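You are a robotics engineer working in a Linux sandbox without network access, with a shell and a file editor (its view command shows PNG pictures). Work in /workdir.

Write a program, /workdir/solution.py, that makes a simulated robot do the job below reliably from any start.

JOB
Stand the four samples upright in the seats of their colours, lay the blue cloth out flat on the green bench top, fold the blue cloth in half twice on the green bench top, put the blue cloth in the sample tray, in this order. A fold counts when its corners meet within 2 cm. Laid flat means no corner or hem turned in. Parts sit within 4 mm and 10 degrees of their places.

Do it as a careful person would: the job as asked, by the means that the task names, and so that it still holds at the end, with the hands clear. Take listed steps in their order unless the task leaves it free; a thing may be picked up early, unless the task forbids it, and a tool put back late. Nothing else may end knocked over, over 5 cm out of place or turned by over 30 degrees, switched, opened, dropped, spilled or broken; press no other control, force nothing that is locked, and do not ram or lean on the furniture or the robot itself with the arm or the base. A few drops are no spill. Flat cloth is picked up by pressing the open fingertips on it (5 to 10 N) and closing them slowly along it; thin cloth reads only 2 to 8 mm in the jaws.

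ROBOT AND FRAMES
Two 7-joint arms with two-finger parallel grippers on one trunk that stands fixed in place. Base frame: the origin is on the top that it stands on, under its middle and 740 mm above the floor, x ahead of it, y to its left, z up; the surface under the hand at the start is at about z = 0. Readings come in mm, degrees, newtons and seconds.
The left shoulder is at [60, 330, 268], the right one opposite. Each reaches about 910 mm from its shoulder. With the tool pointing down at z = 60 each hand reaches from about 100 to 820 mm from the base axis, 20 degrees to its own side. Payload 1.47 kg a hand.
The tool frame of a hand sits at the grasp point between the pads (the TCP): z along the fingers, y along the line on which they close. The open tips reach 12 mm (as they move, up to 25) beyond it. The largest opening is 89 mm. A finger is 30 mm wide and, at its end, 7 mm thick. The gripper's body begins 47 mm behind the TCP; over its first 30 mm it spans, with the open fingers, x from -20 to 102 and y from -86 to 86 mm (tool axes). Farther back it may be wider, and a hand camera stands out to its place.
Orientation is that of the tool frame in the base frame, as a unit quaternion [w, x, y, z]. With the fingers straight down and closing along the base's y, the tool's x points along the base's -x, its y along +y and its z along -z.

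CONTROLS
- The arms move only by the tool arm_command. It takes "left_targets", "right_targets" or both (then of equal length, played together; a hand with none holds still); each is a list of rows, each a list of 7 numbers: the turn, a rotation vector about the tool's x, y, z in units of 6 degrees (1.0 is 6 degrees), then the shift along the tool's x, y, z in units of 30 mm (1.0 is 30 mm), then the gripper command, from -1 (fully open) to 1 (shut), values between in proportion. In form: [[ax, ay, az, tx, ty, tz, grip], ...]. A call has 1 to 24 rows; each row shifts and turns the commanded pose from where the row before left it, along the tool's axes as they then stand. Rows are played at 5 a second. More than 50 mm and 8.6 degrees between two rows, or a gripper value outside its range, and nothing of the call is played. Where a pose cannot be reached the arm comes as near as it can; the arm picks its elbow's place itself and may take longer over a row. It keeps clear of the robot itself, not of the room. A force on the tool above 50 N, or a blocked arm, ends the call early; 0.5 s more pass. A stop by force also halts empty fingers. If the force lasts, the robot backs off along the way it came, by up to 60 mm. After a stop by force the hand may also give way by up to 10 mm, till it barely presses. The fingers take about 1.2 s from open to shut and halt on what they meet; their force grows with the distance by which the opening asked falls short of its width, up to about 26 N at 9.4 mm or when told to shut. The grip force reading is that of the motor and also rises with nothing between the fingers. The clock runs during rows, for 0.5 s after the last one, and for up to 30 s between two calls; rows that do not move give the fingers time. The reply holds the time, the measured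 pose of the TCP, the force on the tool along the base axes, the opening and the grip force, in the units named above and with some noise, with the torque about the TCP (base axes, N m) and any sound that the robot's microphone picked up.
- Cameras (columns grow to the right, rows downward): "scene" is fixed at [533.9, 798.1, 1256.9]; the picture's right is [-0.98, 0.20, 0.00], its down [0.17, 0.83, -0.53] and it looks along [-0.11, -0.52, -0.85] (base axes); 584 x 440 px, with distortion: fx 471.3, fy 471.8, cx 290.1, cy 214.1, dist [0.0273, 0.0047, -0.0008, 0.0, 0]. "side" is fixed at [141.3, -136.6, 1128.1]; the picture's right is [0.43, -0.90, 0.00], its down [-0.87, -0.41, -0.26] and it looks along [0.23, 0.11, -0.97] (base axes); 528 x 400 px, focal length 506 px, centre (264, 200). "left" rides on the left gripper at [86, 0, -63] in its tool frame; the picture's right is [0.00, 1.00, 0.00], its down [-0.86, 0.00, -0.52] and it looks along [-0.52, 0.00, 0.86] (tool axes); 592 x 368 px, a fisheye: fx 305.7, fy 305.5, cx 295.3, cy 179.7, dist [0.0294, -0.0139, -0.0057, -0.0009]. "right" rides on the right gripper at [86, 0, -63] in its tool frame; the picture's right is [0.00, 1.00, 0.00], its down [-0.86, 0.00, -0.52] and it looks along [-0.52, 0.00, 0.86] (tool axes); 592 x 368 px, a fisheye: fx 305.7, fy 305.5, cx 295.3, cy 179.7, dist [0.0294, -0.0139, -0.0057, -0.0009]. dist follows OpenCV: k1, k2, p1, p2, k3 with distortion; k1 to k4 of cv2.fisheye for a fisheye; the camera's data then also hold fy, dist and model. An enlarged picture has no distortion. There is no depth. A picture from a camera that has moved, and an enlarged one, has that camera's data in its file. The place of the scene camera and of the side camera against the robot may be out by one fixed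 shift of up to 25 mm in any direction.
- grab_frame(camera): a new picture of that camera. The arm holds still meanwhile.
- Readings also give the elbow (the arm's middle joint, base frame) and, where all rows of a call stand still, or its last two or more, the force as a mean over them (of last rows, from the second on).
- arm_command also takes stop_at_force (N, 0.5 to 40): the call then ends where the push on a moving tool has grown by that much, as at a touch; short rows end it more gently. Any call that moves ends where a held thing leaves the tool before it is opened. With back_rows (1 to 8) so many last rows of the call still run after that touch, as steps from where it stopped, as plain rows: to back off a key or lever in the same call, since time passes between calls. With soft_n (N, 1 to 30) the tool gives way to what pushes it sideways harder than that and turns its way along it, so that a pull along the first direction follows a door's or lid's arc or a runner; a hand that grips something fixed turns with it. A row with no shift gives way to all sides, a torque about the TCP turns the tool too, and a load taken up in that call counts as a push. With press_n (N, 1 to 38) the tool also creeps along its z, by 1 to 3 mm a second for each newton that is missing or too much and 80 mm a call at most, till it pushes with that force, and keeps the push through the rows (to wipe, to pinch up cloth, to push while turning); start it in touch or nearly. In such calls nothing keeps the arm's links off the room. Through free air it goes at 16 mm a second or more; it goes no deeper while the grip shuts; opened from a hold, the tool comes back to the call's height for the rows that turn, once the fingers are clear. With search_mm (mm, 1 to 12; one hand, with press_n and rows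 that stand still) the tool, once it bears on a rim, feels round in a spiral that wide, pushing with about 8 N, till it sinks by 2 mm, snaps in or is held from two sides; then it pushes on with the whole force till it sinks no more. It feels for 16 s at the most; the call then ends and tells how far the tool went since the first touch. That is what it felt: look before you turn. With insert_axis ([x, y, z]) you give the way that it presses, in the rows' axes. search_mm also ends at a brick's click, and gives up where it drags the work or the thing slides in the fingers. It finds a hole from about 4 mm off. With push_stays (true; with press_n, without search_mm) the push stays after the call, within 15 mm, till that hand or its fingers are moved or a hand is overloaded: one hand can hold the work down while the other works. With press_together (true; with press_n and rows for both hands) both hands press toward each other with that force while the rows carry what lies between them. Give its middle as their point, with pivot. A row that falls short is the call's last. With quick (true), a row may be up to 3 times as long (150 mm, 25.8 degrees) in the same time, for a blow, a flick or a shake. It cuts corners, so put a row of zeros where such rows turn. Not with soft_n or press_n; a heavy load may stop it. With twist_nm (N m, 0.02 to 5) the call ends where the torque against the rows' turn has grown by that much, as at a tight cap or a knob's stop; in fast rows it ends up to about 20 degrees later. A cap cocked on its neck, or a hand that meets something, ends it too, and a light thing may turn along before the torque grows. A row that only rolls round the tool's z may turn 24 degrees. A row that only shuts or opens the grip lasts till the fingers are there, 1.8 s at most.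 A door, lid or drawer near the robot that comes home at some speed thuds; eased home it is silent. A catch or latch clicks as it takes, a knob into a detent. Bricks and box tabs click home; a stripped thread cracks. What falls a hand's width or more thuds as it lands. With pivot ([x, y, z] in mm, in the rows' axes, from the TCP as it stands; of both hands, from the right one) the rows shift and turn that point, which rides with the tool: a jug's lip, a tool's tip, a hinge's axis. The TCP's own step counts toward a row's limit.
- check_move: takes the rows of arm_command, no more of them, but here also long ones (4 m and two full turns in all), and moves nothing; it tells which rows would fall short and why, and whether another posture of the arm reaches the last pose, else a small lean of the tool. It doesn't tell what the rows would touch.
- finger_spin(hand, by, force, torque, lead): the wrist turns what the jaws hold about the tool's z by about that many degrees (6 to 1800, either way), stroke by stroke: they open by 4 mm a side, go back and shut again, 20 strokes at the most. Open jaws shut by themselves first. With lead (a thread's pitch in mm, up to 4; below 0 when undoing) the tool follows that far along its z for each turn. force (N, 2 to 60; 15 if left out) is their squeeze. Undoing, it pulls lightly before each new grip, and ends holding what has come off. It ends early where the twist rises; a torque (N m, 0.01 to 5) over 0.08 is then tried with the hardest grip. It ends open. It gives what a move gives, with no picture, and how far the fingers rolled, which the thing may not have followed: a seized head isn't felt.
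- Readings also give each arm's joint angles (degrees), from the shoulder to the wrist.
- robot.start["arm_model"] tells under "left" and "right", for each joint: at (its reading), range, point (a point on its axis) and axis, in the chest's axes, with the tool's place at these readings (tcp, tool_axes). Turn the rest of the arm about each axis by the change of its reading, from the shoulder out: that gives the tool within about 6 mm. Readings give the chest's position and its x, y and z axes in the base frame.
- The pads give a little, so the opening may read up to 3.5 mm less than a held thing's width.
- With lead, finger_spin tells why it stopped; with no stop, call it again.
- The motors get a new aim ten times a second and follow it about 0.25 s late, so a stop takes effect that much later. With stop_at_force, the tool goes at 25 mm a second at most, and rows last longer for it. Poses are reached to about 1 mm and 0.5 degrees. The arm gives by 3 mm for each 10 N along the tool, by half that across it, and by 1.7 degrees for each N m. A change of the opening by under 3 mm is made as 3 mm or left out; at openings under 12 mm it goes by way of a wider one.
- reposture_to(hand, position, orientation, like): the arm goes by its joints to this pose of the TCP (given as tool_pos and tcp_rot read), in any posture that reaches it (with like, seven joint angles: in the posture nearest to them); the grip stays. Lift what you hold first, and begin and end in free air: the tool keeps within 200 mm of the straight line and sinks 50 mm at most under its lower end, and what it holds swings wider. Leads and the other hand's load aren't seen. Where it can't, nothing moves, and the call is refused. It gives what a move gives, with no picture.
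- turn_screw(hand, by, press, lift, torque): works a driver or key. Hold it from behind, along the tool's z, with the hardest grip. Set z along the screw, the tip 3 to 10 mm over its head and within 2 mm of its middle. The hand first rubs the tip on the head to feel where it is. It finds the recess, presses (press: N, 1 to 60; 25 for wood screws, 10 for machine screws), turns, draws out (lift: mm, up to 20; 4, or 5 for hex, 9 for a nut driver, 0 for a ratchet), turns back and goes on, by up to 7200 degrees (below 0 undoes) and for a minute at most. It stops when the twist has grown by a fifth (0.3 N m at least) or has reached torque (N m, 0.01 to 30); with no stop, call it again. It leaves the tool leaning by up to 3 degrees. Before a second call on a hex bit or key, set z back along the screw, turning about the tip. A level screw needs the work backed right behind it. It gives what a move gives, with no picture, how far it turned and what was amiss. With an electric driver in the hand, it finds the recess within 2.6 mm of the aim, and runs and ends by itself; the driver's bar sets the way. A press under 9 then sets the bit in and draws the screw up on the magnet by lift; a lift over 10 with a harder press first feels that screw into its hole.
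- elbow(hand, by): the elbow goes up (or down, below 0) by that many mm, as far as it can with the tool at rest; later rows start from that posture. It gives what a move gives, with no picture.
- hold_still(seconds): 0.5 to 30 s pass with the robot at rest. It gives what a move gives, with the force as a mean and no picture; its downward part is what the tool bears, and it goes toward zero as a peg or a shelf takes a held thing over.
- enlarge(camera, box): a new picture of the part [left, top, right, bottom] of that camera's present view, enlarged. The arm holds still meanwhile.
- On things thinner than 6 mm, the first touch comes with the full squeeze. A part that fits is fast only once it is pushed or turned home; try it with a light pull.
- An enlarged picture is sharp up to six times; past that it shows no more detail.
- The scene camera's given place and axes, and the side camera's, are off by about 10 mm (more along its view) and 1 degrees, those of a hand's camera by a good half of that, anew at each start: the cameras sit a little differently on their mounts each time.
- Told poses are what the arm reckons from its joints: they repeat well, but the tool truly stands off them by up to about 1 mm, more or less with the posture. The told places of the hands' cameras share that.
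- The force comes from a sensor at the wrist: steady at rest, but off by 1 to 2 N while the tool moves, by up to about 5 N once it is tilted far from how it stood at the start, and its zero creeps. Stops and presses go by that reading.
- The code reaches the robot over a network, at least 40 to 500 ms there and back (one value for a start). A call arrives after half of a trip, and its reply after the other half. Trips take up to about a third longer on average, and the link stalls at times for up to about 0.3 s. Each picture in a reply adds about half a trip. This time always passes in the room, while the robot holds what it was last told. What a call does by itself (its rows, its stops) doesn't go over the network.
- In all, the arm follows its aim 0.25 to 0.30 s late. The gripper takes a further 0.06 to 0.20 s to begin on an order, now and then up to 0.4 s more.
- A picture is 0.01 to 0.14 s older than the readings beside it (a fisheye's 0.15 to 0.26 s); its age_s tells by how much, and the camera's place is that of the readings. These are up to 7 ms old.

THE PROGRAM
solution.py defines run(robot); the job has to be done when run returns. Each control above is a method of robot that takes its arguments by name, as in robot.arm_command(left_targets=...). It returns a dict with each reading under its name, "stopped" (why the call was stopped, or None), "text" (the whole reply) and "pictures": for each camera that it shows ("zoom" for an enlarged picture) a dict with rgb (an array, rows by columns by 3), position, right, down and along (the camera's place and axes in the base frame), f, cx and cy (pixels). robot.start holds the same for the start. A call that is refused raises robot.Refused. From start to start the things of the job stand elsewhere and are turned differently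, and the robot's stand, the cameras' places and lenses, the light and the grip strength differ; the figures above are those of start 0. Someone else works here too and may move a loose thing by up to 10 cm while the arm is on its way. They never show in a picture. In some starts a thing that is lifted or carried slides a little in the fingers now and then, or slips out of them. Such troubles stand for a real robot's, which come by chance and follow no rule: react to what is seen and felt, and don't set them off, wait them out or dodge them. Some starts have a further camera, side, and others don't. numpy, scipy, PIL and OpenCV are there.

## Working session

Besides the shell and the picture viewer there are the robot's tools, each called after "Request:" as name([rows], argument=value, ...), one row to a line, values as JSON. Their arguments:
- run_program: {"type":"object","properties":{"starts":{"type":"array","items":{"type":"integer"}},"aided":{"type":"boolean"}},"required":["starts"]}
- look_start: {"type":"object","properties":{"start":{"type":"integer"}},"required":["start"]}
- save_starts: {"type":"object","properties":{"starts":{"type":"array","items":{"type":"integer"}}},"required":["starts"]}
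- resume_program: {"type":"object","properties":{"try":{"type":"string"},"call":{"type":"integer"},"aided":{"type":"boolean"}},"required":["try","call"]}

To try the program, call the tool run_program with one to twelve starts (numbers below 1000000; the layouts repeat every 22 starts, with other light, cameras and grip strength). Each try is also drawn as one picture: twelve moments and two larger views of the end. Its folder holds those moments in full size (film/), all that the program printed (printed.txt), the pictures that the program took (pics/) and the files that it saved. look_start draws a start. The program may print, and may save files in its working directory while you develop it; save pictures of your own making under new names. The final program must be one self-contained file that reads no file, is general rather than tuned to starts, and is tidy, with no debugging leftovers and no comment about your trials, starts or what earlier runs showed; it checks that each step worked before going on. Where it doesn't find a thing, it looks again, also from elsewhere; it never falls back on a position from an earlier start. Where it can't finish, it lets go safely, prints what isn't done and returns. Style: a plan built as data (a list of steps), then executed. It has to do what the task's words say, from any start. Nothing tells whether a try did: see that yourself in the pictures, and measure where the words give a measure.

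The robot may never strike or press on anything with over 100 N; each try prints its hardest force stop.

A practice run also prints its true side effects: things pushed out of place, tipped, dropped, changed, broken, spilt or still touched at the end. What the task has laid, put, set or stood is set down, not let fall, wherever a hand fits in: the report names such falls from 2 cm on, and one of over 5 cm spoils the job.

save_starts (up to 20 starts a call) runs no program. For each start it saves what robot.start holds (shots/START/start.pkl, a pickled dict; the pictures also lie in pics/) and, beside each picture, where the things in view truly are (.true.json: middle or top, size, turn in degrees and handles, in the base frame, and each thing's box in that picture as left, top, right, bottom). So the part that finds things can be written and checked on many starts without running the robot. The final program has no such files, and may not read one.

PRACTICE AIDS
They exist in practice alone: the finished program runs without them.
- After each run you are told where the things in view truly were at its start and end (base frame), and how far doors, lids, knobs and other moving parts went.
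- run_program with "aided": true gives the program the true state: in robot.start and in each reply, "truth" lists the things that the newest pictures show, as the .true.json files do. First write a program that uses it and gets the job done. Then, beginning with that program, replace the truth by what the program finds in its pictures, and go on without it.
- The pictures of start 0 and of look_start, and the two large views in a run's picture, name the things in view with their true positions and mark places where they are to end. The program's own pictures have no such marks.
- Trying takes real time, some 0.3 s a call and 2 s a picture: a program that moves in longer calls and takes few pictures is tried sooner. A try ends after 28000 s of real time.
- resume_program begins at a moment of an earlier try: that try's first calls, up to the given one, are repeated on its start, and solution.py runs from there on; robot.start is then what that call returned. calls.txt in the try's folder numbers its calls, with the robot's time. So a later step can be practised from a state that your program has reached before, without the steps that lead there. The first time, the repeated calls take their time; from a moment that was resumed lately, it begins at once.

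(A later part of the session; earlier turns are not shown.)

```bash
cd /workdir; cat src/f_cloth.py | head -420
```

```text
# ---------------------------------------------------------------- handling the cloth

PARK = {hand: Way(np.array([300, 480 * side, 330]), pointing(180 + 30 * side), WIDE) for hand, side in SIDE.items()}
INSET = 50  # from a corner to the grip on its hem
FARTHEST = 625  # the camera and the cloth stay this side of the wall
WALL = 688
BODY = np.array([[x, y, -60] for x in (-20, 102) for y in (-86, 86)])  # the gripper's outline, in the tool's frame
OVERHANG = 25  # of the folded strip, over the bench's edge
ASIDE = 35  # from the middle of the folded cloth's open end to the grip, toward the four corners
DOG_EAR = 16  # a corner that lacks more than this is turned in
PATIENCE = 1400  # s; no new move to open the cloth is begun after that

# Where the camera stands to look at the cloth: places to try in turn, its height and its pitch.
Post = namedtuple('Post', 'places height pitch')
OVER_LANE = Post(((330, -40), (250, -60), (400, 60), (380, 400), (150, 650)), 690, 28)
OVER_EDGE = Post(((390, -190), (330, -180), (440, -120)), 560, 38)

# The fingers close at a spot; inward is the side on which the cloth is to trail; tilt lowers the camera's side.
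Spot = namedtuple('Spot', 'place inward yaw tilt', defaults=(None, 0))
# how far inside the edge; the opening at first and the inner pad's share of it; its height over the outer pad;
# the press; the least and the greatest thickness in the jaws that make a good hold
Pinch = namedtuple('Pinch', 'depth width share rise force least most')
TIP = Pinch(48, 42, 0, 0, 7, 1.2, 9)
MIDDLE = Pinch(0, 42, 0.5, 0, 7, 1.2, 4.4)
ONE_HEM = Pinch(33, 37, 0, 0, 6, 1.2, 7)
FOUR_HEMS = Pinch(50, 60, 0, -0.7, 11, 3.2, 9)

# How far on and how high the hands are as they lay the doubled cloth. Done briskly, the hems trail before they land.
SWEEP = ((0, 183), (80, 160), (160, 95), (220, 45), (245, 32))

# The fingertips' way in a fold: the part of its span, the height as a part of half that and in mm, and the lean.
# It comes down straight, which keeps the flap curved, so that its free corners do not droop.
PAGE_TURN = ((0.01, 0.1, 6, 60), (0.08, 0.42, 4, 60), (0.26, 0.78, 6, 30), (0.5, 1, 0, 0), (0.88, 0.24, 16, 0), (1, 0, 16, -22))

# How the fingers leave the cloth in the tray: how far on, how high and how open they are. Leaning, they draw its ruck out.
WITHDRAWAL = ((0, 12, 0), (0, 12, 28), (20, 20, 28), (26, 24, 44), (50, 50, 44), (54, 120, 44))
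WITHDRAWAL_LEAN = 24


def pad_way(spot, opening, z, lean=0, share=0):
    """The hand at a spot with its fingertips at the level z; share is the inner pad's part of the opening."""
    rotation = leaning(spot.yaw, spot.inward, lean) @ spin([0, -spot.tilt, 0])
    closing = at(spot.inward, 0) * np.cos(np.radians(lean)) + UP * np.sin(np.radians(lean))
    middle = at(spot.place, z) + closing * opening * (share - 0.5)
    return Way(middle - rotation[:, 2] * tip_reach(opening), rotation, opening)


def lean_for(rise, opening):
    """The lean that lifts one fingertip so far above the other."""
    return np.clip(np.degrees(rise / (opening + 7)), -6, 6)


def middle_of(spots):
    return np.mean([spot.place for spot in spots.values()], 0)


def moved(spots, place, turn):
    """The spots, turned about their middle and with that at a place."""
    return {hand: Spot(place[:2] + turned(spot.place - middle_of(spots), turn), turned(spot.inward, turn),
                       spot.yaw + turn, spot.tilt) for hand, spot in spots.items()}


def ways_along(spots, path):
    """The hands' ways that take the spots along a path of places and turns."""
    steps = [(moved(spots, place, turn), place[2]) for place, turn in path]
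    return {hand: [pad_way(some[hand], 0, z - tip_reach(0))._replace(opening=None) for some, z in steps] for hand in spots}


def lifting(spots, place, turn):
    """The path on which the cloth is lifted, turned and brought to a place."""
    start = middle_of(spots)
    return [(at(start + part * (place[:2] - start), rise * place[2]), part * turn)
            for part, rise in ((0, 0.3), (0.25, 0.6), (0.5, 0.82), (0.75, 0.96), (1, 1))]


def laying(start, end, top, turn, low=30):
    """The path that lays a hanging cloth down: gentle enough for its lower edge to trail and not tuck under."""
    return [(at(np.add(start, part * np.subtract(end, start)), low + rise * (top - low)), turn)
            for part, rise in ((0, 1.07), (0, 1), (0.2, 0.88), (0.88, 0.09), (1, 0))]


def wall_excess(ways):
    """How far the grippers would reach past their limit before the wall."""
    return max(0, *((way.place + BODY @ way.rotation.T)[:, 0].max() - WALL for way in ways))


def cramped(spots):
    """The same for hands that are about to pinch at these spots."""
    return wall_excess(pad_way(spot, TIP.width, 0) for spot in spots.values())


def with_yaws(spots, path=()):
    """Turns each hand the one of its two ways round that spares the wrists and keeps the cameras clear."""
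    def strain(choice):
        ways = ways_along(choice, [(at(middle_of(spots), 0), 0), *path])
        twists = [np.abs(np.unwrap([twist(hand, *way[:2]) for way in ways[hand]], period=360)).max() for hand in spots]
        farthest = max((way.place + way.rotation @ CAMERA)[0] for hand in spots for way in ways[hand])
        total = sum(most + 5 * max(0, most - 160) for most in twists) + 20 * max(0, farthest - FARTHEST)
        total += 400 * (cramped(choice) > 0)
        if len(spots) == 2:
            line = spots['left'].place - spots['right'].place
            facing = sum(max(0, SIDE[hand] * toward(spot.yaw) @ unit(line)) for hand, spot in choice.items())
            total += 20 * max(0, 150 + 45 * facing + 20 * (facing > 1.2) - norm(line))
        return total

    options = ([spot._replace(yaw=heading(spot.inward) + side) for side in (90, -90)] for spot in spots.values())
    return min((dict(zip(spots, choice)) for choice in product(*options)), key=strain)


def reach_lack(hand, place):
    """How far a place on the bench lies outside the ring that a hand reaches."""
    radius = norm(place[..., :2] - SHOULDER[hand])
    return np.maximum(0, np.maximum(215 - radius, radius - 685))


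def hardship(pair):
    """How badly two spots lie for the hands: out of their reach, or with the arms close together."""
    left, right = (np.linspace(SHOULDER[hand], spot.place, 20) for hand, spot in pair.items())
    crowding = max(0, 200 - norm(left[:, None] - right).min())
    return 3 * sum(reach_lack(hand, spot.place) for hand, spot in pair.items()) + crowding


def share_out(*spots):
    return min((dict(zip(HANDS, pair)) for pair in (spots, spots[::-1])), key=hardship)


def tip_spot(corner):
    return Spot(corner.place + TIP.depth * corner.inward, corner.inward)


def hem_spots(hem):
    along = unit(hem.ends[1] - hem.ends[0])
    spots = []
    for end, cornered, sense in zip(hem.ends, hem.cornered, (1, -1)):
        place = end + sense * along * (INSET if cornered else 20)
        bow = (hem.points[norm(hem.points - place).argmin()] - place) @ across(along) * (not cornered)
        spots.append(Spot(place + (ONE_HEM.depth + bow) * across(along), across(along)))
    return share_out(*spots)


def ordered(quad, way):
    """A quad's corners, anticlockwise, from the edge that lies farthest back along a way."""
    return np.roll(quad, -np.argmin((quad + np.roll(quad, -1, 0)) @ way), 0)


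def short_side_first(quad):
    return np.roll(quad, -np.argmin(sides(quad)), 0)


def full_sides(quad):
    """The sides of the flat cloth, in the order of a quad's."""
    return np.roll([BREADTH, LENGTH] * 2, np.argmin(sides(quad)))


def edge_spots(quad, index, insets, depth=20):
    """Spots for the two hands, near the ends of one of a quad's sides."""
    first, second = quad[index], quad[index - 3]
    along = unit(second - first)
    return share_out(*(Spot(end + depth * across(along), across(along))
                       for end in (first + insets[0] * along, second - insets[1] * along)))


def spine_spots(quad):
    """Near the ends of the long middle line, and a little toward the half that will lie on top."""
    ends = share_out(*(Spot(end, None) for end in (quad[::2] + quad[1::2]) / 2))
    line = unit(ends['left'].place - ends['right'].place)
    return {hand: Spot(end.place - SIDE[hand] * 20 * line + 4 * across(line), across(line)) for hand, end in ends.items()}


class ClothWork:
    """Spreads the cloth, folds it and carries it."""

    def __init__(self, arms, eye):
        self.arms, self.eye = arms, eye
        self.edge = None
        self.lane = None
        self.shape = None
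        self.tail = None

    def views(self, post):
        """Takes the hands off the cloth, and yields a view from each of a post's places."""
        right = self.arms.place('right')
        if right[1] > -150:
            self.arms.go('right', Way(at(right, max(right[2], 120))), Way(np.array([max(right[0], 330), -220, 200])))
        for place in np.array(post.places):
            self.eye.hover(place, post.height, pitch=post.pitch, other=PARK['right'])
            yield place, self.eye.look()

    def find_room(self, tray):
        """Finds the bench's edge, and the lane: how far left the left hand may lay the cloth, clear of the tray."""
        self.lane = min(120, tray.to_base(TRAY_OUTLINE)[:, 1].min() - 75)
        self.edge = next(filter(None, (bench_edge(view) for _, view in self.views(OVER_EDGE))), None)
        if self.edge is None:
            raise Failure("the bench's edge was not found")

    def over_strip(self):
        return Post([self.edge.beside(x, depth) for x, depth in ((410, 290), (350, 330))], 560, 38)

    def look(self, post, level=2):
        """Looks at the cloth from above, and from elsewhere if it does not show: its shape."""
        for place, view in self.views(post):
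            shape = Shape(view, place, self.edge, level)
            if shape.spread:
                middle, radius = cv2.minEnclosingCircle(shape.outline.astype(np.float32))
                self.shape = Shape(self.eye.zoom(at(middle, level), radius + 25), middle, self.edge, level)
                LOG('look', self.shape.spread, CLOTH())  #dev
                if self.shape.spread:
                    return self.shape
        raise Failure('the cloth was not found')

    def holding(self, hand):
        return TIP.least <= self.arms.opening(hand) < 14

    def touch(self, pose, force):
        """Sets the fingertips on the cloth, with an idle hand out of the way: whether that went as planned.

        pose gives the hands' ways for a level of the fingertips.
        """
        arms, goals = self.arms, pose(70)
        idle = {hand: PARK[hand] for hand in HANDS if hand not in goals and not self.holding(hand)}
        apart = all(norm(a.place - b.place - 200 * (a.rotation - b.rotation)[:, 2]) > 135
                    for a, b in combinations(goals.values(), 2))
        return (apart and not wall_excess(goals.values()) and arms.travel(goals | idle, 95) < 6
                and arms.arrives({hand: [way] for hand, way in pose(8).items()})
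                and not arms.move({hand: [Way()] for hand in goals}, rows=4, press_n=force))

    def pinch(self, spots, how):
        """Presses the fingertips on the cloth and closes them."""
        def pose(z, part=0):
            opening = how.width * (1 - part)
            return {hand: pad_way(spot, opening, z, lean_for(how.rise, opening), how.share) for hand, spot in spots.items()}

        arms = self.arms
        if self.touch(pose, how.force):
            steps = [pose(0, part) for part in np.linspace(0, 1, 7)[1:]]
            arms.finish({hand: [step[hand]._replace(place=at(step[hand].place, arms.place(hand)[2])) for step in steps]
                         for hand in spots}, press_n=how.force)
            arms.move({hand: [Way()] for hand in spots})
            ST(arms, 'pinched', *spots)  #dev
            for _ in range(3):
                self.squeeze([hand for hand in spots if how.most < arms.opening(hand)])
            return True
        return False

    def squeeze(self, hands):
        """Eases the fingers and shuts them anew, which collapses a crease that stands edgewise between them."""
        arms = self.arms
        if hands:
            arms.finish({hand: [Way(arms.place(hand) + UP, opening=arms.opening(hand) + 4), Way(opening=0), Way(), Way()]
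                         for hand in hands}, rows=2)
            ST(arms, 'squeezed', *hands)  #dev

    def take(self, spots, how):
        """Pinches the cloth at the spots, more widely where that fails at first; lets go if it still does."""
        missing = spots
        for wider in (0, 6, 12):
            deeper = wider * (how.share == 0)
            trial = {hand: spot._replace(place=spot.place + deeper * spot.inward) for hand, spot in missing.items()}
            if not self.pinch(trial, how._replace(width=how.width + wider)):
                break
            missing = {hand: spots[hand] for hand in missing if not how.least <= self.arms.opening(hand) < 14}
            if not missing:
                return True
            self.let_go(missing, how)
        self.let_go(spots, how)
        self.tail = None
        return False

    def let_go(self, spots, how):
        """Opens the fingers the way they closed, and lifts the hands."""
        arms, width = self.arms, how.width + 4
        places = {hand: arms.place(hand) + at(spot.inward * width * (how.share - 0.5), 0) for hand, spot in spots.items()}
        arms.finish({hand: [Way(place, opening=width)] for hand, place in places.items()}, rows=5)
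        arms.finish({hand: [Way(at(place, max(place[2], 100)))] for hand, place in places.items()})

    def stroke(self, spots, force=8):
        """Pins the cloth at the spots with one finger, and strokes outward with the other, which hardly presses."""
        def pose(z, gap=10):
            return {hand: pad_way(spot, gap, z, lean_for(-1, gap)) for hand, spot in spots.items()}

        arms = self.arms
        if self.touch(pose, force):
            levels = {hand: arms.place(hand)[2] - way.place[2] for hand, way in pose(0).items()}
            for gaps in np.linspace(10, 86, 13)[1:].reshape(3, 4):
                arms.move({hand: [pose(level, gap)[hand] for gap in gaps] for hand, level in levels.items()}, press_n=force)
                CS('stroked')  #dev
        arms.move({hand: [Way(at(arms.place(hand), 100))] for hand in spots})

    def follow(self, spots, path, step):
        """Takes the held spots along a path, to its end even if the cloth slips out: where they then are."""
        self.arms.finish(ways_along(spots, path), step=step, quick=step > 50)
        return moved(spots, *path[-1])

    def lay_along(self, spots, path, step):
        """Lets the hanging cloth come to rest at the start of a path, and lays it along the rest: where the spots then are."""
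        self.follow(spots, path[:1], min(step, 33))
        self.arms.move({hand: [Way()] for hand in spots}, rows=5)
        return self.follow(spots, path[1:], step)

    def set_down(self, spots, path, step, how):
        self.let_go(self.lay_along(spots, path, step), how)

    def drag(self, spot):
        """Hangs the cloth from one spot and draws it out along the bench; the left hand fetches what lies far left."""
        if reach_lack('right', spot.place) > reach_lack('left', spot.place) + 20:
            return self.fetch(spot)
        start, end = np.array([175, self.lane - 25]), np.array([530, -300])
        turn = wrap(heading(start - end) - heading(spot.inward), 180)
        up = [(at(spot.place, 150), 0), (at((spot.place + start) / 2 + [40, 0], 380), turn / 2)]
        down = laying(start, end, 465, turn)
        spots = with_yaws({'right': spot}, up + down)
        if self.take(spots, TIP):
            self.follow(spots, up, 40)
            self.set_down(spots, down, 40, TIP)
            self.tail = unit(start - end)

    def fetch(self, spot):
        """Brings the cloth to where both hands reach it, high over the tray."""
        spots = with_yaws({'left': spot})
        path = laying((320, 60), (400, -200), 430, -50 - heading(spot.place - SHOULDER['left']))
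        if self.take(spots, TIP):
            self.arms.finish({'left': self.arms.arc('left', ways_along(spots, path)['left'][0], 500)}, step=25)
            self.set_down(spots, path, 30, TIP)
        self.tail = None

    def stretch(self, spots):
        """Draws the hands apart until the cloth between them is taut: where the spots then are."""
        arms, y = self.arms, middle_of(spots)[1]
        if all(map(self.holding, HANDS)):
            arms.move({hand: [Way(arms.place(hand) * [1, 0, 1] + [0, y + SIDE[hand] * 230, 0])] for hand in HANDS},
                      step=5, stop_at_force=3)
            ST(arms, 'stretched', *HANDS)  #dev
        return {hand: spot._replace(place=arms.place(hand)[:2] - [0, SIDE[hand] * 3]) for hand, spot in spots.items()}

    def lay(self, spots, how, flip=False):
        """Hangs the cloth from two spots, stretched unless they lie on one hem, and lays it along the lane.

        Returns whether there was room to try.
        """
        line = spots['left'].place - spots['right'].place
        turn, span = wrap(90 - heading(line)), norm(line)
        depth, width = np.ptp(turned(self.shape.outline, turn), axis=0)
        forward = how is TIP or (turned(spots['left'].inward, turn)[0] < 0) != flip
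        path = lifting(spots, at([370, self.lane - max(span, 380 * (how is TIP)) / 2], 410), turn)
        spots = with_yaws(spots, path + laying((150, self.lane - span / 2), (570, self.lane - span / 2), 0, turn))
        if cramped(spots) or any(reach_lack(hand, spot.place) > 12 for hand, spot in spots.items()):
            return False
        if not self.take(spots, how):
            return True
        spots = self.follow(spots, path, 40)
        if flip:
            spots = {hand: spot._replace(inward=-spot.inward) for hand, spot in spots.items()}
        if how is TIP:
            spots = self.stretch(spots)
            span = norm(spots['left'].place - spots['right'].place)
            top = np.interp(span, (300, 345, 400), (385, 315, 290))
        else:
            top = np.interp(span, (230, 350), (340, 315)) if width > depth else 385
        near = 80 + np.sqrt(max(120 ** 2, 212 ** 2 - (self.lane - span - SHOULDER['right'][1]) ** 2))
        start, end = ((x, self.lane - span / 2) for x in ((150, 570) if forward else (585 if top > 350 else 605, near)))
        LOG('  lay', forward, span, top)  #dev
        self.set_down(spots, laying(start, end, top, 0), 33, how)
        self.tail = unit(np.subtract(start, end))
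        return True

    def heap_spot(self):
        """A spot well inside the heap that is easy to reach."""
        shape = self.shape
        depth = shape.sample(shape.depth, shape.body)
        awkward = np.minimum(reach_lack('right', shape.body), reach_lack('left', shape.body) + 40)
        awkward += np.maximum(0, 150 - norm(shape.body)) + np.maximum(0, shape.body[:, 0] - 530)
        place = shape.body[np.argmax(np.minimum(depth, 35) + 0.3 * shape.body[:, 0] - 2 * awkward)]
        inward = across(unit(place - SHOULDER['right']))
        return Spot(place + TIP.width / 2 * inward, inward)

    def grips(self, tip, idle):
        """Pairs of spots to lay the cloth by, the best first: on a hem if one shows, else on a tip and one far from it."""
        shape, tail = self.shape, self.tail

        def merit(hem):
            whole = all(hem.cornered) and min(abs(hem.length - np.array([BREADTH, LENGTH]))) < 22
            size = 500 - 60 * (hem.length > 345) if whole else min(hem.length, BREADTH)
            return size + sum(hem.ends) @ tail / 20 - whole * max(shape.bluntness(hem.ends)) - hardship(hem_spots(hem))

        # If the last laying did not help, the edge that it held is likely a fold.
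        if idle and 0.75 < shape.spread < 0.93:
            LOG('SIDE', 0)  #dev
            yield edge_spots(ordered(shape.quad(), -tail), 0, (INSET + 10, INSET + 10), ONE_HEM.depth), ONE_HEM
        for hem in sorted(shape.hems(), key=merit, reverse=True):
            if 228 < hem.length < LENGTH + 20:
                LOG('HEM', hem.length, hem.cornered, near_truth(hem.ends[0]), near_truth(hem.ends[1]))  #dev
                yield hem_spots(hem), ONE_HEM
        for other in sorted(shape.corners, key=lambda corner: corner.angle - min(norm(corner.place - tip.place), 400)):
            if norm(tip_spot(other).place - tip_spot(tip).place) > 200:
                LOG('ENDS', norm(other.place - tip.place), near_truth(tip.place), near_truth(other.place))  #dev
                yield share_out(tip_spot(tip), tip_spot(other)), TIP

    def open_further(self, idle):
        """One move that opens the cloth, after so many that did not: with two hands if it can be, else with one."""
        if self.tail is None and self.shape.spread > 0.75:
            self.tail = np.array([1.0, 0.0])
        if self.tail is None or not self.shape.corners:
            return self.drag(self.heap_spot())
        tip = max(self.shape.corners, key=lambda corner: corner.place @ self.tail - 0.3 * corner.angle)
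        if idle == 3 or not any(self.lay(*grip) for grip in self.grips(tip, idle)):
            LOG('DRAG', near_truth(tip.place))  #dev
            self.drag(tip_spot(tip))

    def smooth_corner(self, quad, index):
        """Strokes a corner out, from behind where its tip lies if it is turned over."""
        corner, outline = quad[index], self.shape.outline
        lack = outline[norm(outline - corner).argmin()] - corner
        inward = unit(lack + 8 * unit(unit(quad[index - 1] - corner) + unit(quad[index - 3] - corner)))
        hand = 'left' if corner[1] > quad[:, 1].mean() else 'right'
        self.stroke(with_yaws({hand: Spot(corner + max(2 * norm(lack) + 24, 70) * inward, inward)}))

    def turn_over(self, quad, index):
        """Lays the cloth on its other face, by the short hem that does not end at a corner."""
```

```bash
cd /workdir; sed -n 420,660p src/f_cloth.py; cat src/c_tray.py
```

```text
        """Lays the cloth on its other face, by the short hem that does not end at a corner."""
        side = min(((index + 1) % 4, (index + 2) % 4), key=lambda side: sides(quad)[side])
        LOG('FLIP')  #dev
        return self.lay(edge_spots(quad, side, (INSET, INSET), ONE_HEM.depth), ONE_HEM, flip=True)

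    def slide(self, spots, shifts, step, opening=12):
        """Presses the fingertips on the cloth at the spots, and draws each along its shift."""
        arms, spots = self.arms, with_yaws(spots)
        if self.touch(lambda z: {hand: pad_way(spot, opening, z, share=0.5) for hand, spot in spots.items()}, 6):
            arms.finish({hand: [Way(arms.place(hand) + at(shifts[hand], 0))] for hand in spots}, step=step, press_n=6)
        arms.finish({hand: [Way(at(arms.place(hand), 100))] for hand in spots})

    def square_up(self, quad, _):
        """Draws the cloth's shorter diagonal out."""
        diagonals = quad[:2] - quad[2:]
        short = np.argmin(norm(diagonals))
        way, length = unit(diagonals[short]), min(3 + np.ptp(norm(diagonals)) / 3, 14)
        spots = share_out(Spot(quad[short] - 60 * way, -way), Spot(quad[short + 2] + 60 * way, way))
        self.slide(spots, {hand: -length * spot.inward for hand, spot in spots.items()}, 1.5)

    def room_to_tug(self, quad, index):
        """Spots on a hem and a shift for them that keep the arms and the cloth in their bounds, or None."""
        for insets, length in product(((35, 35), (70, 35), (35, 70), (70, 70), (110, 35), (35, 110)), (45, 35, 25)):
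            spots = edge_spots(quad, index, insets)
            shift = -length * spots['left'].inward
            ends = {hand: spot._replace(place=spot.place + shift) for hand, spot in spots.items()}
            x, y = (quad + shift).T
            if (max(hardship(spots), hardship(ends)) < 90 and x.min() > 130 and x.max() < FARTHEST and y.max() < self.lane + 65
                    and all(norm(end.place - SHOULDER[hand]) > 248 for hand, end in ends.items())):
                return spots, shift
        return None

    def tug(self, quad, index):
        """Draws the cloth along the bench by one hem, which unrolls the hem that trails."""
        spots, shift = self.room_to_tug(quad, index)
        apart = unit(spots['left'].place - spots['right'].place)
        self.slide(spots, {hand: shift + SIDE[hand] * 3 * apart for hand in spots}, 5)

    def open_quad(self):
        """The cloth's corners, if it lies so far open that its flaws can be dealt with one by one."""
        shape = self.shape
        if shape.spread < 0.88:
            return None
        quad = ordered(shape.quad(), (1, 0))
        LOG('quad', full_sides(quad) - sides(quad), shape.shortfall(quad), shape.bluntness(quad), shape.bow(quad), np.ptp(norm(quad[:2] - quad[2:])), len(shape.creases()), [near_truth(q) for q in quad])  #dev
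        if (max(abs(sides(quad) - full_sides(quad))) > 24 or shape.bow(quad, ends=2) > 16
                or max(shape.shortfall(quad)) > 48 or hardship(spine_spots(short_side_first(quad))) > 60):
            return None
        return quad

    def remedies(self, quad, slack):
        """What may help against each flaw of an open cloth: moves, each with its corner or hem."""
        shape, short = self.shape, full_sides(quad) - sides(quad)
        lacks = shape.shortfall(quad)
        found = [(self.smooth_corner, corner) for corner in np.argsort(-lacks)
                 if lacks[corner] > 13 + slack or shape.bluntness(quad)[corner] > 2.5 * slack]
        if max(lacks) > DOG_EAR:
            return found
        for side in (0, 1):
            if short[side::2].mean() > 4 + slack or short[side::2].max() > 9 + slack:
                found += [(self.tug, side + 1), (self.tug, (side + 3) % 4)]
        if np.ptp(norm(quad[:2] - quad[2:])) > 8 + slack:
            found += [(self.square_up, 0), (self.square_up, 1)]
        return found

    def touch_up(self, slack):
        """Takes the last curls and the skew out of an open cloth: whether it then lies flat."""
        tried = []
        while (quad := self.open_quad()) is not None:
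            needed = self.remedies(quad, slack)
            # The hem by which the cloth was laid down tends to curl, even where that hardly shows.
            first = [] if tried or self.tail is None else [(self.tug, np.argmax((quad + np.roll(quad, -1, 0)) @ self.tail))]
            untried = [(move, index) for move, index in first + needed
                       if (move, index) not in tried and (move != self.tug or self.room_to_tug(quad, index))]
            if not untried or len(tried) > 5:
                return not needed
            move, index = untried[0]
            LOG('TOUCH', move.__name__, index)  #dev
            tried.append((move, index))
            move(quad, index)
            self.look(OVER_LANE)
        return False

    def spread(self):
        """Works on the cloth until it lies flat and square, with all its corners out."""
        self.tail = None
        best, idle, rounds, tucked = 0, 0, 0, 0
        while self.arms.readings['t'] < PATIENCE:
            rounds += self.look(OVER_LANE).spread > 0.94
            if self.touch_up(slack=np.clip(rounds - 2, 0, 3)):
                return
            opened, quad = self.shape.spread, self.open_quad()
            best, idle = (opened, 0) if opened > min(best + 0.03, 0.88) or idle == 3 else (best, idle + 1)
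            lacks = [0] if quad is None else self.shape.shortfall(quad)
            tucked += max(lacks) > DOG_EAR
            # A corner that stays in after a stroke and another laying lies underneath, out of the fingers' reach.
            if not (max(lacks) > DOG_EAR and tucked % 2 == 0 and self.turn_over(quad, np.argmax(lacks))):
                self.open_further(idle)
        raise Failure('the cloth does not lie flat')

    def fold_lengthwise(self):
        """Lifts the cloth by its long middle line, so that the halves hang together, and lays it near the edge."""
        spots = spine_spots(short_side_first(self.shape.quad()))
        middle = middle_of(spots)
        turn = wrap(heading(self.edge.inward) - heading(spots['left'].place - spots['right'].place))
        down = [(at(self.edge.beside(285 + on, HALF + 15), z), turn) for on, z in SWEEP]
        up = [(at(middle, 100), 0), (at(middle, 186), 0), (at((middle + down[0][0][:2]) / 2, 186), turn / 2)]
        spots = with_yaws(spots, up + down)
        if not self.take(spots, MIDDLE):
            raise Failure('the cloth could not be pinched on its middle line')
        self.follow(spots, up, 20)
        self.set_down(spots, down, 105, MIDDLE._replace(width=32, share=0))
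        self.check_fold(BREADTH / 2 + 1, LENGTH)

    def draw_to_edge(self):
        """Slides the folded strip till one end hangs over the edge, where both layers can be taken by their faces."""
        for tries_left in (2, 1, 0):
            quad = ordered(self.shape.quad(), self.edge.inward)
            near, far = (quad[0] + quad[1]) / 2, (quad[2] + quad[3]) / 2
            way, lack = unit(far - near), self.edge.depth(far) - (LENGTH - OVERHANG)
            LOG('lack', lack)  #dev
            if -8 < lack < 5:
                return
            if tries_left:
                place = far - (LENGTH - OVERHANG - 25 if lack > 0 else 35) * way
                self.slide({'right': Spot(place, across(way))}, {'right': -lack * way}, 4, opening=75)
                self.look(self.over_strip(), 4)
        raise Failure("the cloth's end does not hang over the edge")

    def grip_end(self, pose, overhang):
        """Brings one finger up under the overhanging end and closes the other on it: whether they hold it."""
        arms = self.arms
        if (arms.travel({'right': pose(-overhang - 12, 60, 60, 78), 'left': PARK['left']}, 150) < 6
                and not arms.go('right', pose(-overhang - 12, -42, 60, 78), pose(0, -42, 60, 78), pose(0, -20, 60, 60),
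                                pose(0, 2, 60, 55), stop_at_force=6)):
            arms.go('right', *(pose(0, 2, 60, opening) for opening in (45, 35, 25, 15, 5, 0, 0, 0)))
            ST(arms, 'face grip', 'right'); CS('face grip')  #dev
            if self.holding('right'):
                return True
            arms.finish({'right': [pose(0, 2, 60, 55)]}, rows=5)
        ST(arms, 'NO GRIP', 'right')  #dev
        arms.finish({'right': [Way(arms.place('right') - at(55 * self.edge.inward, 0)), pose(-70, 120, 60, 55)]})
        return False

    def fold_across(self):
        """Takes the strip's end by its faces, over the bench's edge, and lays it on the other end."""
        arms = self.arms

        def pose(along, z, lean, opening, share=1):
            return pad_way(Spot(near + (along - gap) * way, way, heading(way) + 90), opening, z, lean, share)

        for gap in (5, 10, 14):
            self.draw_to_edge()
            quad = ordered(self.shape.quad(), self.edge.inward)
            near, far = (quad[a] + 67 * unit(quad[b] - quad[a]) for a, b in ((0, 1), (3, 2)))
            way, overhang = unit(far - near), LENGTH - norm(far - near)
            LOG('across', near, far, overhang)  #dev
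            if self.grip_end(pose, overhang):
                break
            self.look(self.over_strip(), 4)
        else:
            raise Failure("the cloth's end could not be gripped")
        span = LENGTH - 2 * (overhang - gap) - 10
        arms.finish({'right': [pose(part * span, low + rise * span / 2, lean, 0) for part, rise, low, lean in PAGE_TURN]},
                    step=20)
        ST(arms, 'turned', 'right'); CS('turned')  #dev
        arms.finish({'right': [pose(span, 16, -22, 14, 0)]}, rows=4)
        arms.finish({'right': [pose(span + 25, 50, -22, 14, 0), pose(span + 25, 130, -22, 14, 0)]}, step=10)
        self.check_fold(BREADTH / 2 + 3, HALF)

    def check_fold(self, breadth, length):
        """Fails unless the cloth shows as a smooth rectangle of this size; returns its corners."""
        shape = self.look(self.over_strip(), 4)
        quad = ordered(shape.quad(), self.edge.inward)
        misfit = sides(quad) - [breadth, length] * 2
        LOG('FOLD', misfit, shape.bow(quad), shape.shortfall(quad), len(shape.creases()), GAPS(1 if length > 300 else 2))  #dev
        if max(abs(misfit)) > 14 or shape.bow(quad) > 12 or max(shape.shortfall(quad)) > 18 or len(shape.creases()) > 200:
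            raise Failure("the fold's corners do not meet")
        return quad

    def put_in(self, tray):
        """Hangs the folded cloth from its four open hems, beside its corners, and lays it on the tray's floor."""
        arms = self.arms
        quad = ordered(self.check_fold(BREADTH / 2 + 3, HALF), -self.edge.inward)
        along = unit(quad[1] - quad[0])
        place = (quad[0] + quad[1]) / 2 + ASIDE * along + FOUR_HEMS.depth * across(along)
        spots = {'left': Spot(place, across(along), heading(-along))}
        top = HALF + 10

        def way_in(back):
            """The path on which the cloth trails toward one of the tray's ends, and the hand's ways off it."""
            start, end = tray.origin + 112 * back, tray.origin - 50 * back - ASIDE * across(back)
            path = laying(start, end, FLOOR + top, heading(start - end) - heading(across(along)), FLOOR + 32)
            spot = moved(spots, *path[-1])['left']
            return path, [pad_way(spot._replace(place=spot.place - on * spot.inward), opening, FLOOR + z, WITHDRAWAL_LEAN, 1)
                          for on, z, opening in WITHDRAWAL]

        def strain(choice):
            ways = ways_along(spots, choice[0])['left'] + choice[1]
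            most = max(abs(twist('left', *way[:2])) for way in ways)
            return 3 * max(0, most - 145) + 0.1 * most + max(0, 270 - norm(wrist('left', *ways[-1][:2])))

        path, (down, opened, *away) = min(map(way_in, toward(tray.yaw + np.array([90, -90]))), key=strain)
        if not self.take(spots, FOUR_HEMS):
            raise Failure('the folded cloth could not be picked up')
        CS('scooped')  #dev
        self.follow(spots, [(at(place + 0.15 * HALF * across(along), 0.52 * top), 0), (at(place, 1.15 * top), 0)], 20)
        ST(arms, 'hangs', 'left'); CS('hangs')  #dev
        if not self.holding('left') or hanging_width(self.eye.look(), place, along) > 90:
            self.set_down(spots, laying(place, place - 0.6 * HALF * across(along), top, 0), 20, FOUR_HEMS)
            raise Failure('not all layers of the cloth came up')
        arms.finish({'left': arms.arc('left', ways_along(spots, path)['left'][0], LENGTH + 30)}, step=25)
        ST(arms, 'carried', 'left'); CS('carried')  #dev
        if not self.holding('left'):
            raise Failure('the folded cloth slipped out of the fingers')
        self.lay_along(spots, path[:-1], 20)
        arms.finish({'left': [down]}, step=20)
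        CS('down')  #dev
        arms.finish({'left': [opened]}, rows=4)
        arms.finish({'left': away}, step=8, rows=3)
        LOG('left it', arms.readings['left_joint angles'])  #dev

    def check_in(self, tray):
        """Fails unless the cloth lies within the tray's rim, still folded."""
        shape = self.look(Post([tray.origin, tray.to_base([0, 60])], 480, 20), FLOOR + 4)
        quad = ordered(shape.quad(), toward(tray.yaw + 90))
        misfit = sides(quad) - [BREADTH / 2 + 3, HALF] * 2
        LOG('TRAY', misfit, shape.bow(quad), shape.shortfall(quad), len(shape.creases()), np.abs(tray.to_tray(shape.outline)).max(0), GAPS(2))  #dev
        if (np.abs(tray.to_tray(shape.outline)) > [116, 136]).any():
            raise Failure('the cloth is not in the tray')
        if (max(misfit) > 20 or min(misfit) < -50 or shape.bow(quad) > 13 or max(shape.shortfall(quad)) > 18
                or len(shape.creases()) > 100):
            raise Failure('the cloth has not stayed folded')


# ---------------------------------------------------------------- the tray and its samples

def lathe(*profile):
    """A round body from (height, radius) pairs, as a list of level outlines."""
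    return [at(radius * toward(np.arange(0, 360, 10)), z) for z, radius in profile]


def block(half, rounding, *heights):
    round_ = toward(np.arange(5, 360, 10))
    return [at(np.sign(round_) * (half - rounding) + rounding * round_, z) for z in heights]


FLOOR, RIM = 4, 27
LIFT = 48
TRAY_OUTLINE = np.array([[-116, -196], [116, -196], [116, 136], [-116, 136]])

# colour; sample and seat as outlines; the seat's place in the tray's frame;
# the width and the fingertips' height at the grip; the turn after which the sample looks the same
Sample = namedtuple('Sample', 'name colour body seat_colour seat place width grip_height period')
SAMPLES = [
    Sample('handle', 'green',
           block(13.25, 8, 4) + block(13.5, 8, 18, 34) + block(12.75, 8, 48) + lathe((48, 10), (54.5, 10)),
           'deep green', block(18, 0.5, 4, 17), (-87, -160), 27, 30, 90),
    Sample('ferrule', 'brass', lathe((9, 5.5), (15, 7), (27, 6.75), (39, 5.5), (47, 4.7)),
           'brass', lathe((4, 12), (18, 12)), (29, -160), 14, 24, 0),
    Sample('runner', 'red', lathe((4, 9.5), (7, 9.5), (10, 8.25), (24, 8.25), (29, 12.75), (34.5, 12.75)),
           'red', lathe((4, 4.75), (25, 4.75)), (-29, -160), 25, 24, 0),
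    Sample('end cap', 'black', lathe((4, 13), (6.5, 13), (12, 10), (22.5, 7.8), (27.5, 4.2)),
           'black', lathe((4, 3.25), (15, 3.25)), (87, -160), 17, 15, 0),
]


class Tray(namedtuple('Tray', 'origin yaw')):
    """The tray's frame: its origin is the middle of the floor, the seats lie along -y."""

    def to_base(self, points):
        return self.origin + turned(points, self.yaw)

    def to_tray(self, points):
        return turned(np.asarray(points)[..., :2] - self.origin, -self.yaw)

    def rim(self, margin=0):
        return at(self.to_base(np.array([[-1, -1], [1, -1], [1, 1], [-1, 1]]) * [116 + margin, 136 + margin]), RIM)


def colours(view):
    """How much each pixel is of each sample's colour, and of none, taking the tray as white."""
    rgb = cv2.GaussianBlur(view.rgb.astype(np.float32), (0, 0), 0.8)
    light = rgb.min(-1)
    rgb = rgb / np.median(rgb[light >= np.percentile(light, 85)], 0) + 0.03
    r, g, b = np.moveaxis(rgb, -1, 0)
    warm, yellow = (r - g) / (r + g), (g - b) / (g + b)
    share = {'red': ramp(warm, 0.1, 0.3) * (1 - ramp(yellow, 0.15, 0.25)),
             'brass': ramp(yellow, 0.07, 0.23) * ramp(warm, -0.04, 0.02),
             'green': ramp(-warm, 0.03, 0.15), 'deep green': ramp(-warm, 0.12, 0.3)}
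    share['black'] = (1 - ramp(rgb.max(-1), 0.22, 0.5)) * (1 - np.max(list(share.values()), 0))
    share['any'] = np.max(list(share.values()), 0)
    share['dark'] = 1 - rgb.min(-1)
    return share


def mid_height(body):
    return (body[0][0, 2] + body[-1][0, 2]) / 2


def silhouette(view, bodies, place, yaw, level):
    """The polygons that bodies cover at a level, as the camera sees them."""
    return [hull(view.cast(np.vstack(pair) @ spin(yaw * UP).T + at(place, 0), level))
            for body in bodies for pair in zip(body, body[1:])]


def match_outline(view, inside, outside, bodies, guess, yaw, reach, blur, screen=None):
    """Where, within reach, the bodies' outline best parts much of one image from little of another."""
    level, step = mid_height(bodies[0]), blur / 3
    solids = silhouette(view, bodies, guess, yaw, level)
    half = np.abs(np.vstack(solids) - guess).max() + 3 * blur
    stencil = Grid(guess, half, step)
    depth = depth_inside(stencil.fill(*solids), step)
    band = depth * np.exp(-(depth / blur) ** 2 / 2)
    if screen is not None:
        band *= 1 - 0.99 * stencil.fill(view.cast(screen, level))
    grid = Grid(guess, half + reach, step)
    inner, outer = (correlate(view.plan(grid, level, image), side / side.sum())
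                    for image, side in ((inside, np.maximum(band, 0)), (outside, np.minimum(band, 0))))
    return grid.peak(np.where(norm(grid.points() - guess) <= reach, inner - outer, -1))


def locate(view, share, colour, bodies, guess, yaw, reach, screen=None, tint=0):
    """The place of bodies of a colour, perhaps partly behind a screen, and their match, up to 1.

    The last fit goes by darkness, with tint times the colour added where shadows would mislead it.
    """
    own = share[colour] + share['black'] * (colour == 'green')
    place, score = match_outline(view, own, share['any'], bodies, guess, yaw, reach, 3, screen)
    if norm(place - guess) > 8:
        place, score = match_outline(view, own, share['any'], bodies, place, yaw, 12, 3, screen)
    sharp = share['dark'] + tint * share[colour]
    for reach in (4, 2):
        place, _ = match_outline(view, sharp, sharp, bodies, place, yaw, reach, 1, screen)
    return place, score


def tray_outline(view):
    """The middle and the heading (up to half a turn) of the best white rectangle, and its contrast."""
    grid = Grid([250, 500], 520, 5)
    rgb = view.plan(grid, 15).astype(np.float32)
    light = rgb.min(-1)
    bench = np.median(light[rgb[..., 1] > 1.15 * rgb[..., ::2].max(-1)])
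    light = ramp(light, 1.1 * bench, 1.6 * bench)
    stencil, best = Grid([0, 0], 230, 5), (None, 0, -np.inf)
    for yaw in range(0, 180, 3):
        depth = depth_inside(stencil.fill(turned(TRAY_OUTLINE - TRAY_OUTLINE.mean(0), yaw)), 5)
        inner, outer = (depth > 0) & (depth < 30), (depth < 0) & (depth > -20)
        match = correlate(light, inner / inner.sum() - outer / outer.sum())
        match[(np.abs(grid.points() - [250, 500]) > 330).any(-1)] = -np.inf
        middle, contrast = grid.peak(np.maximum(match, -1))
        if contrast > best[2]:
            best = middle, yaw, contrast
    return best


def adjust(sightings, mount, tray, places):
    """Fits the camera's mount, the tray's pose and the samples' places to the sightings.

    A sighting is a picture, a sample's name or a seat's place in the tray, its height and the ray to it.
    """
    def unpack(x):
        return x[:6], Tray(x[6:8], x[8]), dict(zip(places, x[9:].reshape(-1, 2)))

    def errors(x):
        mount_, tray_, places_ = unpack(x)
        out = [mount_ / [0.7, 0.7, 0.7, 5, 5, 8], (x - start)[6:] / 100]
        for picture, key, level, ray in sightings:
            view = View(picture, mount_)
            place = places_[key] if key in places_ else tray_.to_base(key)
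            out.append((view.cast(view.eye + view.axes @ ray, level) - place) / (norm(ray) / 700))
        return np.concatenate(out)

    start = np.r_[mount, tray.origin, tray.yaw, np.ravel(list(places.values()))]
    return unpack(least_squares(errors, start, loss='cauchy', f_scale=2).x)
```

```bash
cd /workdir; cat src/a_base.py src/b_arms.py
```

```text
"""Seats four samples, lays a cloth flat, folds it twice and puts it in the sample tray.

Lengths are in mm, angles in degrees, places in the robot's base frame. Everything is
measured with the left hand's camera, whose mount is calibrated on the tray first.
"""
import re
from collections import Counter, namedtuple
from functools import cached_property, partial
from itertools import combinations, product

import cv2
import numpy as np
from scipy.optimize import least_squares
from scipy.spatial.transform import Rotation


class Failure(Exception):
    """A step cannot be finished."""


# ---------------------------------------------------------------- geometry

DOWN = np.diag([-1.0, 1.0, -1.0])
UP = np.array([0.0, 0.0, 1.0])


def norm(v):
    return np.linalg.norm(v, axis=-1)


def unit(v):
    return np.asarray(v, float) / norm(v)


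def wrap(angle, period=360):
    return (angle + period / 2) % period - period / 2


def heading(v):
    return np.degrees(np.arctan2(v[1], v[0]))


def toward(angle):
    return np.stack([np.cos(np.radians(angle)), np.sin(np.radians(angle))], -1)


def across(v):
    return np.array([-v[1], v[0]])


def turned(points, angle):
    return np.asarray(points, float) @ toward(np.array([angle, angle + 90]))


def at(xy, z):
    xy = np.asarray(xy, float)[..., :2]
    return np.concatenate([xy, np.full(xy.shape[:-1] + (1,), float(z))], -1)


def spin(vector):
    return Rotation.from_rotvec(vector, degrees=True).as_matrix()


def ramp(value, low, high):
    return np.clip((value - low) / (high - low), 0, 1)


def pointing(yaw, pitch=0.0):
    """Fingers down, the camera's side facing yaw + 180 and raised by pitch."""
    return spin(yaw * UP) @ spin([0, pitch, 0]) @ DOWN


def leaning(yaw, side, lean):
    """Fingers down, the finger on the given side raised by lean."""
    return spin(lean * at(-across(side), 0)) @ pointing(yaw)


def yaw_and_lean(rotation):
    axis = np.cross(-UP, rotation[:, 2])
    lean = axis / (norm(axis) + 1e-12) * np.degrees(np.arctan2(norm(axis), -rotation[2, 2]))
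    return heading((spin(-lean) @ rotation @ DOWN)[:, 0]), lean


# ---------------------------------------------------------------- pictures

class View:
    """A picture with its camera; mount (turn, shift in the camera's axes) corrects the told pose."""

    def __init__(self, picture, mount=np.zeros(6)):
        self.picture = picture
        self.rgb = picture['rgb']
        told = np.array([picture['right'], picture['down'], picture['along']], float).T
        self.axes = told @ spin(mount[:3])
        self.eye = np.array(picture['position'], float) + told @ mount[3:]
        self.focal = np.array([picture['f'], picture.get('fy', picture['f'])])
        self.centre = np.array([picture['cx'], picture['cy']])
        self.fisheye = picture['dist'] if picture.get('model') == 'fisheye' else None

    def pixels(self, points):
        q = (np.asarray(points, float) - self.eye) @ self.axes
        if self.fisheye is None:
            return q[..., :2] / np.maximum(q[..., 2:], 1e-3) * self.focal + self.centre
        radius = norm(q[..., :2]) + 1e-9
        angle = np.arctan2(radius, q[..., 2])
        bent = angle * np.polyval([*self.fisheye[::-1], 1], angle ** 2)
        return q[..., :2] * (bent / radius)[..., None] * self.focal + self.centre

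    def cast(self, points, z):
        """Where the lines of sight through the points meet the level z."""
        ray = np.asarray(points, float) - self.eye
        return self.eye[:2] + ray[..., :2] * (z - self.eye[2]) / ray[..., 2:]

    def plan(self, grid, z, image=None):
        """The picture, or an image of its size, laid out on a grid at the level z."""
        uv = self.pixels(at(grid.points(), z)).astype(np.float32)
        return cv2.remap(self.rgb if image is None else image, uv[..., 0], uv[..., 1], cv2.INTER_LINEAR)


class Grid:
    """A square raster on the bench; columns run along x, rows along y."""

    def __init__(self, centre, half, step):
        self.step = step
        self.size = 2 * int(np.ceil(half / step)) + 1
        self.origin = np.asarray(centre, float)[:2] - self.size // 2 * step

    def points(self):
        return self.place(np.stack(np.meshgrid(*[np.arange(self.size)] * 2), -1))

    def place(self, cell):
        return self.origin + np.asarray(cell) * self.step

    def cell(self, xy):
        return (np.asarray(xy)[..., :2] - self.origin) / self.step

    def fill(self, *polygons):
        mask = np.zeros((self.size, self.size), np.uint8)
        for polygon in polygons:
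            cv2.fillPoly(mask, [np.round(self.cell(polygon) * 16).astype(np.int32)], 1, shift=4)
        return mask

    def peak(self, score):
        """The place, finer than a cell, and the height of a score's maximum."""
        inner = score[1:-1, 1:-1]
        row, column = np.add(np.unravel_index(inner.argmax(), inner.shape), 1)
        lines = score[row, column - 1:column + 2], score[row - 1:row + 2, column]
        fine = [np.clip((c - a) / (4 * b - 2 * a - 2 * c + 1e-9), -0.5, 0.5) for a, b, c in lines]
        return self.place(np.add([column, row], fine)), float(score[row, column])


def depth_inside(mask, step):
    """Signed distance to a mask's border, positive inside."""
    inside, outside = (cv2.distanceTransform(m, cv2.DIST_L2, 5) for m in (mask, 1 - mask))
    return np.where(mask > 0, inside - 0.5, 0.5 - outside) * step


def hull(points):
    return cv2.convexHull(np.asarray(points, np.float32))[:, 0].astype(float)


def correlate(image, template):
    return cv2.filter2D(image, -1, template.astype(np.float32), borderType=cv2.BORDER_CONSTANT)


# ---------------------------------------------------------------- the arms

HANDS = ('left', 'right')
SIDE = {'left': 1, 'right': -1}
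SHOULDER = {'left': np.array([60.0, 330.0]), 'right': np.array([60.0, -330.0])}
CAMERA = np.array([86.0, 0.0, -63.0])
WIDE = 89
SHOULDER_HEIGHT = 268
WRIST_BACK, WRIST_ASIDE, STRETCH = 247, 76, 640  # from the TCP to the wrist, and from there to the shoulder at most

# A point on a hand's way; what is None stays as it is.
Way = namedtuple('Way', 'place rotation opening', defaults=(None, None, None))


def tip_reach(opening):
    """How far the fingertips stand beyond the TCP."""
    return 12 + 13 * np.sqrt(max(0, 1 - (opening / WIDE) ** 2))


def wrist(hand, place, rotation):
    """The wrist's offset from the shoulder, seen from above."""
    return (place - WRIST_BACK * rotation[:, 2])[:2] - SHOULDER[hand]


def within_reach(hand, place, rotation):
    """The place, drawn toward the shoulder as far as is needed to keep the elbow bent."""
    shoulder = at(SHOULDER[hand], SHOULDER_HEIGHT)
    places = np.linspace(place, at(shoulder, place[2]), 400)
    local = (places - shoulder) @ rotation
    return places[np.argmax(np.hypot(norm(local[:, :2]) - WRIST_ASIDE, local[:, 2] - WRIST_BACK) <= STRETCH)]


def twist(hand, place, rotation):
    """How far the wrist is turned from the middle of its range, where the camera faces outward."""
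    return wrap(yaw_and_lean(rotation)[0] - heading(wrist(hand, place, rotation)) - 180)


def posed(state):
    return spin(state[4:7]) @ pointing(state[3])


def row(start, end):
    """The robot's row that leads from one state (place, yaw, lean, opening) to the next."""
    rotation = posed(start)
    turn = Rotation.from_matrix(rotation.T @ posed(end)).as_rotvec(degrees=True)
    return np.r_[turn / 6, (end - start)[:3] @ rotation / 30, np.clip(1 - 2 * end[7] / WIDE, -1, 1)].tolist()


class Arms:
    """Turns ways through the base frame into the robot's rows and keeps its latest readings."""

    def __init__(self, robot):
        self.robot = robot
        self.readings = robot.start
        self.asked = {hand: self.opening(hand) for hand in HANDS}
        self.ahead = {}

    def place(self, hand):
        return np.array(self.readings[hand + '_tool_pos'], float)

    def rotation(self, hand):
        return Rotation.from_quat(np.roll(self.readings[hand + '_tcp_rot'], -1)).as_matrix()

    def opening(self, hand):
        return self.readings[hand + '_opening']

    def states(self, hand, ways):
        """Place, yaw, lean and opening along the ways; from one to the next the hand turns the short way."""
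        yaw, lean = yaw_and_lean(self.rotation(hand))
        states = [np.r_[self.place(hand), yaw, lean, self.asked[hand]]]
        for way in ways:
            state = states[-1].copy()
            if way.place is not None:
                state[:3] = way.place
            if way.rotation is not None:
                yaw, state[4:7] = yaw_and_lean(way.rotation)
                state[3] += wrap(yaw - state[3])
            if way.opening is not None:
                state[7] = way.opening
            if way.place is not None:
                state[:3] = within_reach(hand, state[:3], posed(state))
            states.append(state)
        return np.array(states)

    def move(self, ways, step=45, rows=1, **options):
        """Plays equally many ways for each hand named, and returns why it stopped early, or None.

        Each call starts from the measured poses; the ways that were not played are left in self.ahead.
        """
        self.ahead = {hand: [Way(s[:3], posed(s), s[7]) for s in self.states(hand, some)[1:]]
                      for hand, some in ways.items()}
        while any(self.ahead.values()):
            paths = {hand: self.states(hand, some) for hand, some in self.ahead.items()}
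            legs = np.diff(list(paths.values()), axis=1)
            needed = np.maximum(norm(legs[..., :3]) / step, (abs(legs[..., 3]) + norm(legs[..., 4:7])) / 8.4)
            counts = np.maximum(np.ceil(needed.max(0) - 0.01), rows).astype(int)
            targets = {}
            for hand, path in paths.items():
                fine = [path[0]] + [s for a, b, n in zip(path, path[1:], counts) for s in np.linspace(a, b, n + 1)[1:]]
                targets[hand + '_targets'] = [row(a, b) for a, b in zip(fine, fine[1:25])]
                self.asked[hand] = fine[:25][-1][7]
            self.readings = self.robot.arm_command(**targets, **options)
            short = re.search(r'out of reach.*?row \d+', self.readings['text'])
            stop = self.readings['stopped'] or (short and short[0])
            last = re.search(r'row (\d+)', stop or '')
            played = np.sum(np.cumsum(counts) <= (int(last[1]) - 1 if last else 24))
            self.ahead = {hand: some[played:] for hand, some in self.ahead.items()}
            CHECK(self, paths, options)  #dev
            if stop:
                return stop
        return None

    def finish(self, ways, **options):
        """Plays ways to their end, past a slip and past what is out of reach; returns any other stop."""
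        for _ in range(12):
            stop = self.move(ways, **options) or ''
            if 'out of reach' in stop:
                ways = {hand: some[1:] for hand, some in self.ahead.items()}
            elif 'left the tool' in stop:
                ways = self.ahead
            else:
                break
        return stop

    def arrives(self, ways, step=45, within=6):
        """Plays ways, and tells whether the hands came to their ends."""
        return not self.move(ways, step) and all(norm(self.place(hand) - some[-1].place) < within
                                                 for hand, some in ways.items())

    def go(self, hand, *ways, **options):
        return self.move({hand: ways}, **options)

    def shift(self, hand, by, opening=None, **options):
        return self.go(hand, Way(self.place(hand) + by, opening=opening), **options)

    def settle(self, goals, within):
        """Corrects what the hands lack of their goals, and returns how far off they stay."""
        for tries_left in (3, 2, 1, 0):
            error = max(norm((self.place(hand) - goal.place) * [1, 1, 0.5]) for hand, goal in goals.items())
            if error <= within or not tries_left:
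                return error
            self.move({hand: [goal, Way()] for hand, goal in goals.items()}, step=25)

    def arc(self, hand, goal, height, legs=6):
        """Ways up to a safe height, round the shoulder and down to the goal, with the wrist clear of its stop."""
        start, rotation = self.place(hand), self.rotation(hand)
        ends = np.array([[norm(p[:2] - SHOULDER[hand]), heading(p[:2] - SHOULDER[hand]), max(p[2], height)]
                         for p in (start, goal.place)])
        first, last = self.states(hand, [goal])
        turn = (heading(wrist(hand, *goal[:2])) + twist(hand, *goal[:2])
                - heading(wrist(hand, start, rotation)) - SIDE[hand] * self.readings[hand + '_joint angles'][6])
        last[3] = first[3] + turn + wrap(last[3] - first[3] - turn)
        ways = [Way(at(start, ends[0, 2]))]
        for part in np.linspace(0, 1, legs + 1)[1:]:
            radius, bearing, z = ends[0] + part * (ends[1] - ends[0])
            ways.append(Way(at(SHOULDER[hand] + radius * toward(bearing), z), posed(first + part * (last - first))))
        return ways + [goal]

    def travel(self, goals, height, within=4):
        """Brings empty hands to their goals, and returns how far off they stay."""
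        for hand in goals:
            self.relax(hand, height)
        self.finish({hand: self.arc(hand, goal, height) for hand, goal in goals.items()})
        return self.settle(goals, within)

    def relax(self, hand, height):
        """Brings an arm that has drifted into a strained posture back to one with its elbow up."""
        joints = self.readings[hand + '_joint angles']
        if abs(joints[1]) < 95 and abs(joints[2]) < 85 and joints[3] > 25:
            return
        LOG('RELAX', hand, joints)  #dev
        bearing = np.clip(SIDE[hand] * heading(self.place(hand)[:2] - SHOULDER[hand]), 0, 60) * SIDE[hand]
        self.go(hand, Way(at(self.place(hand), max(self.place(hand)[2], height, 200))))
        try:
            self.readings = self.robot.reposture_to(
                hand=hand, position=at(SHOULDER[hand] + 350 * toward(bearing), 380).tolist(),
                orientation=np.roll(Rotation.from_matrix(pointing(bearing + 180)).as_quat(), 1).tolist(),
                like=[-SIDE[hand] * bearing, -25, 0, 100, 0, 55, 0])
        except self.robot.Refused as reason:
            print(f'The {hand} arm keeps its posture: {reason}')
        LOG('RELAXED', self.readings[hand + '_joint angles'], self.readings['stopped'])  #dev

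    def picture(self, camera, box=None):
        self.readings = self.robot.hold_still(seconds=0.5)
        if box is None:
            return self.robot.grab_frame(camera=camera)['pictures'][camera]
        return self.robot.enlarge(camera=camera, box=box)['pictures']['zoom']
```

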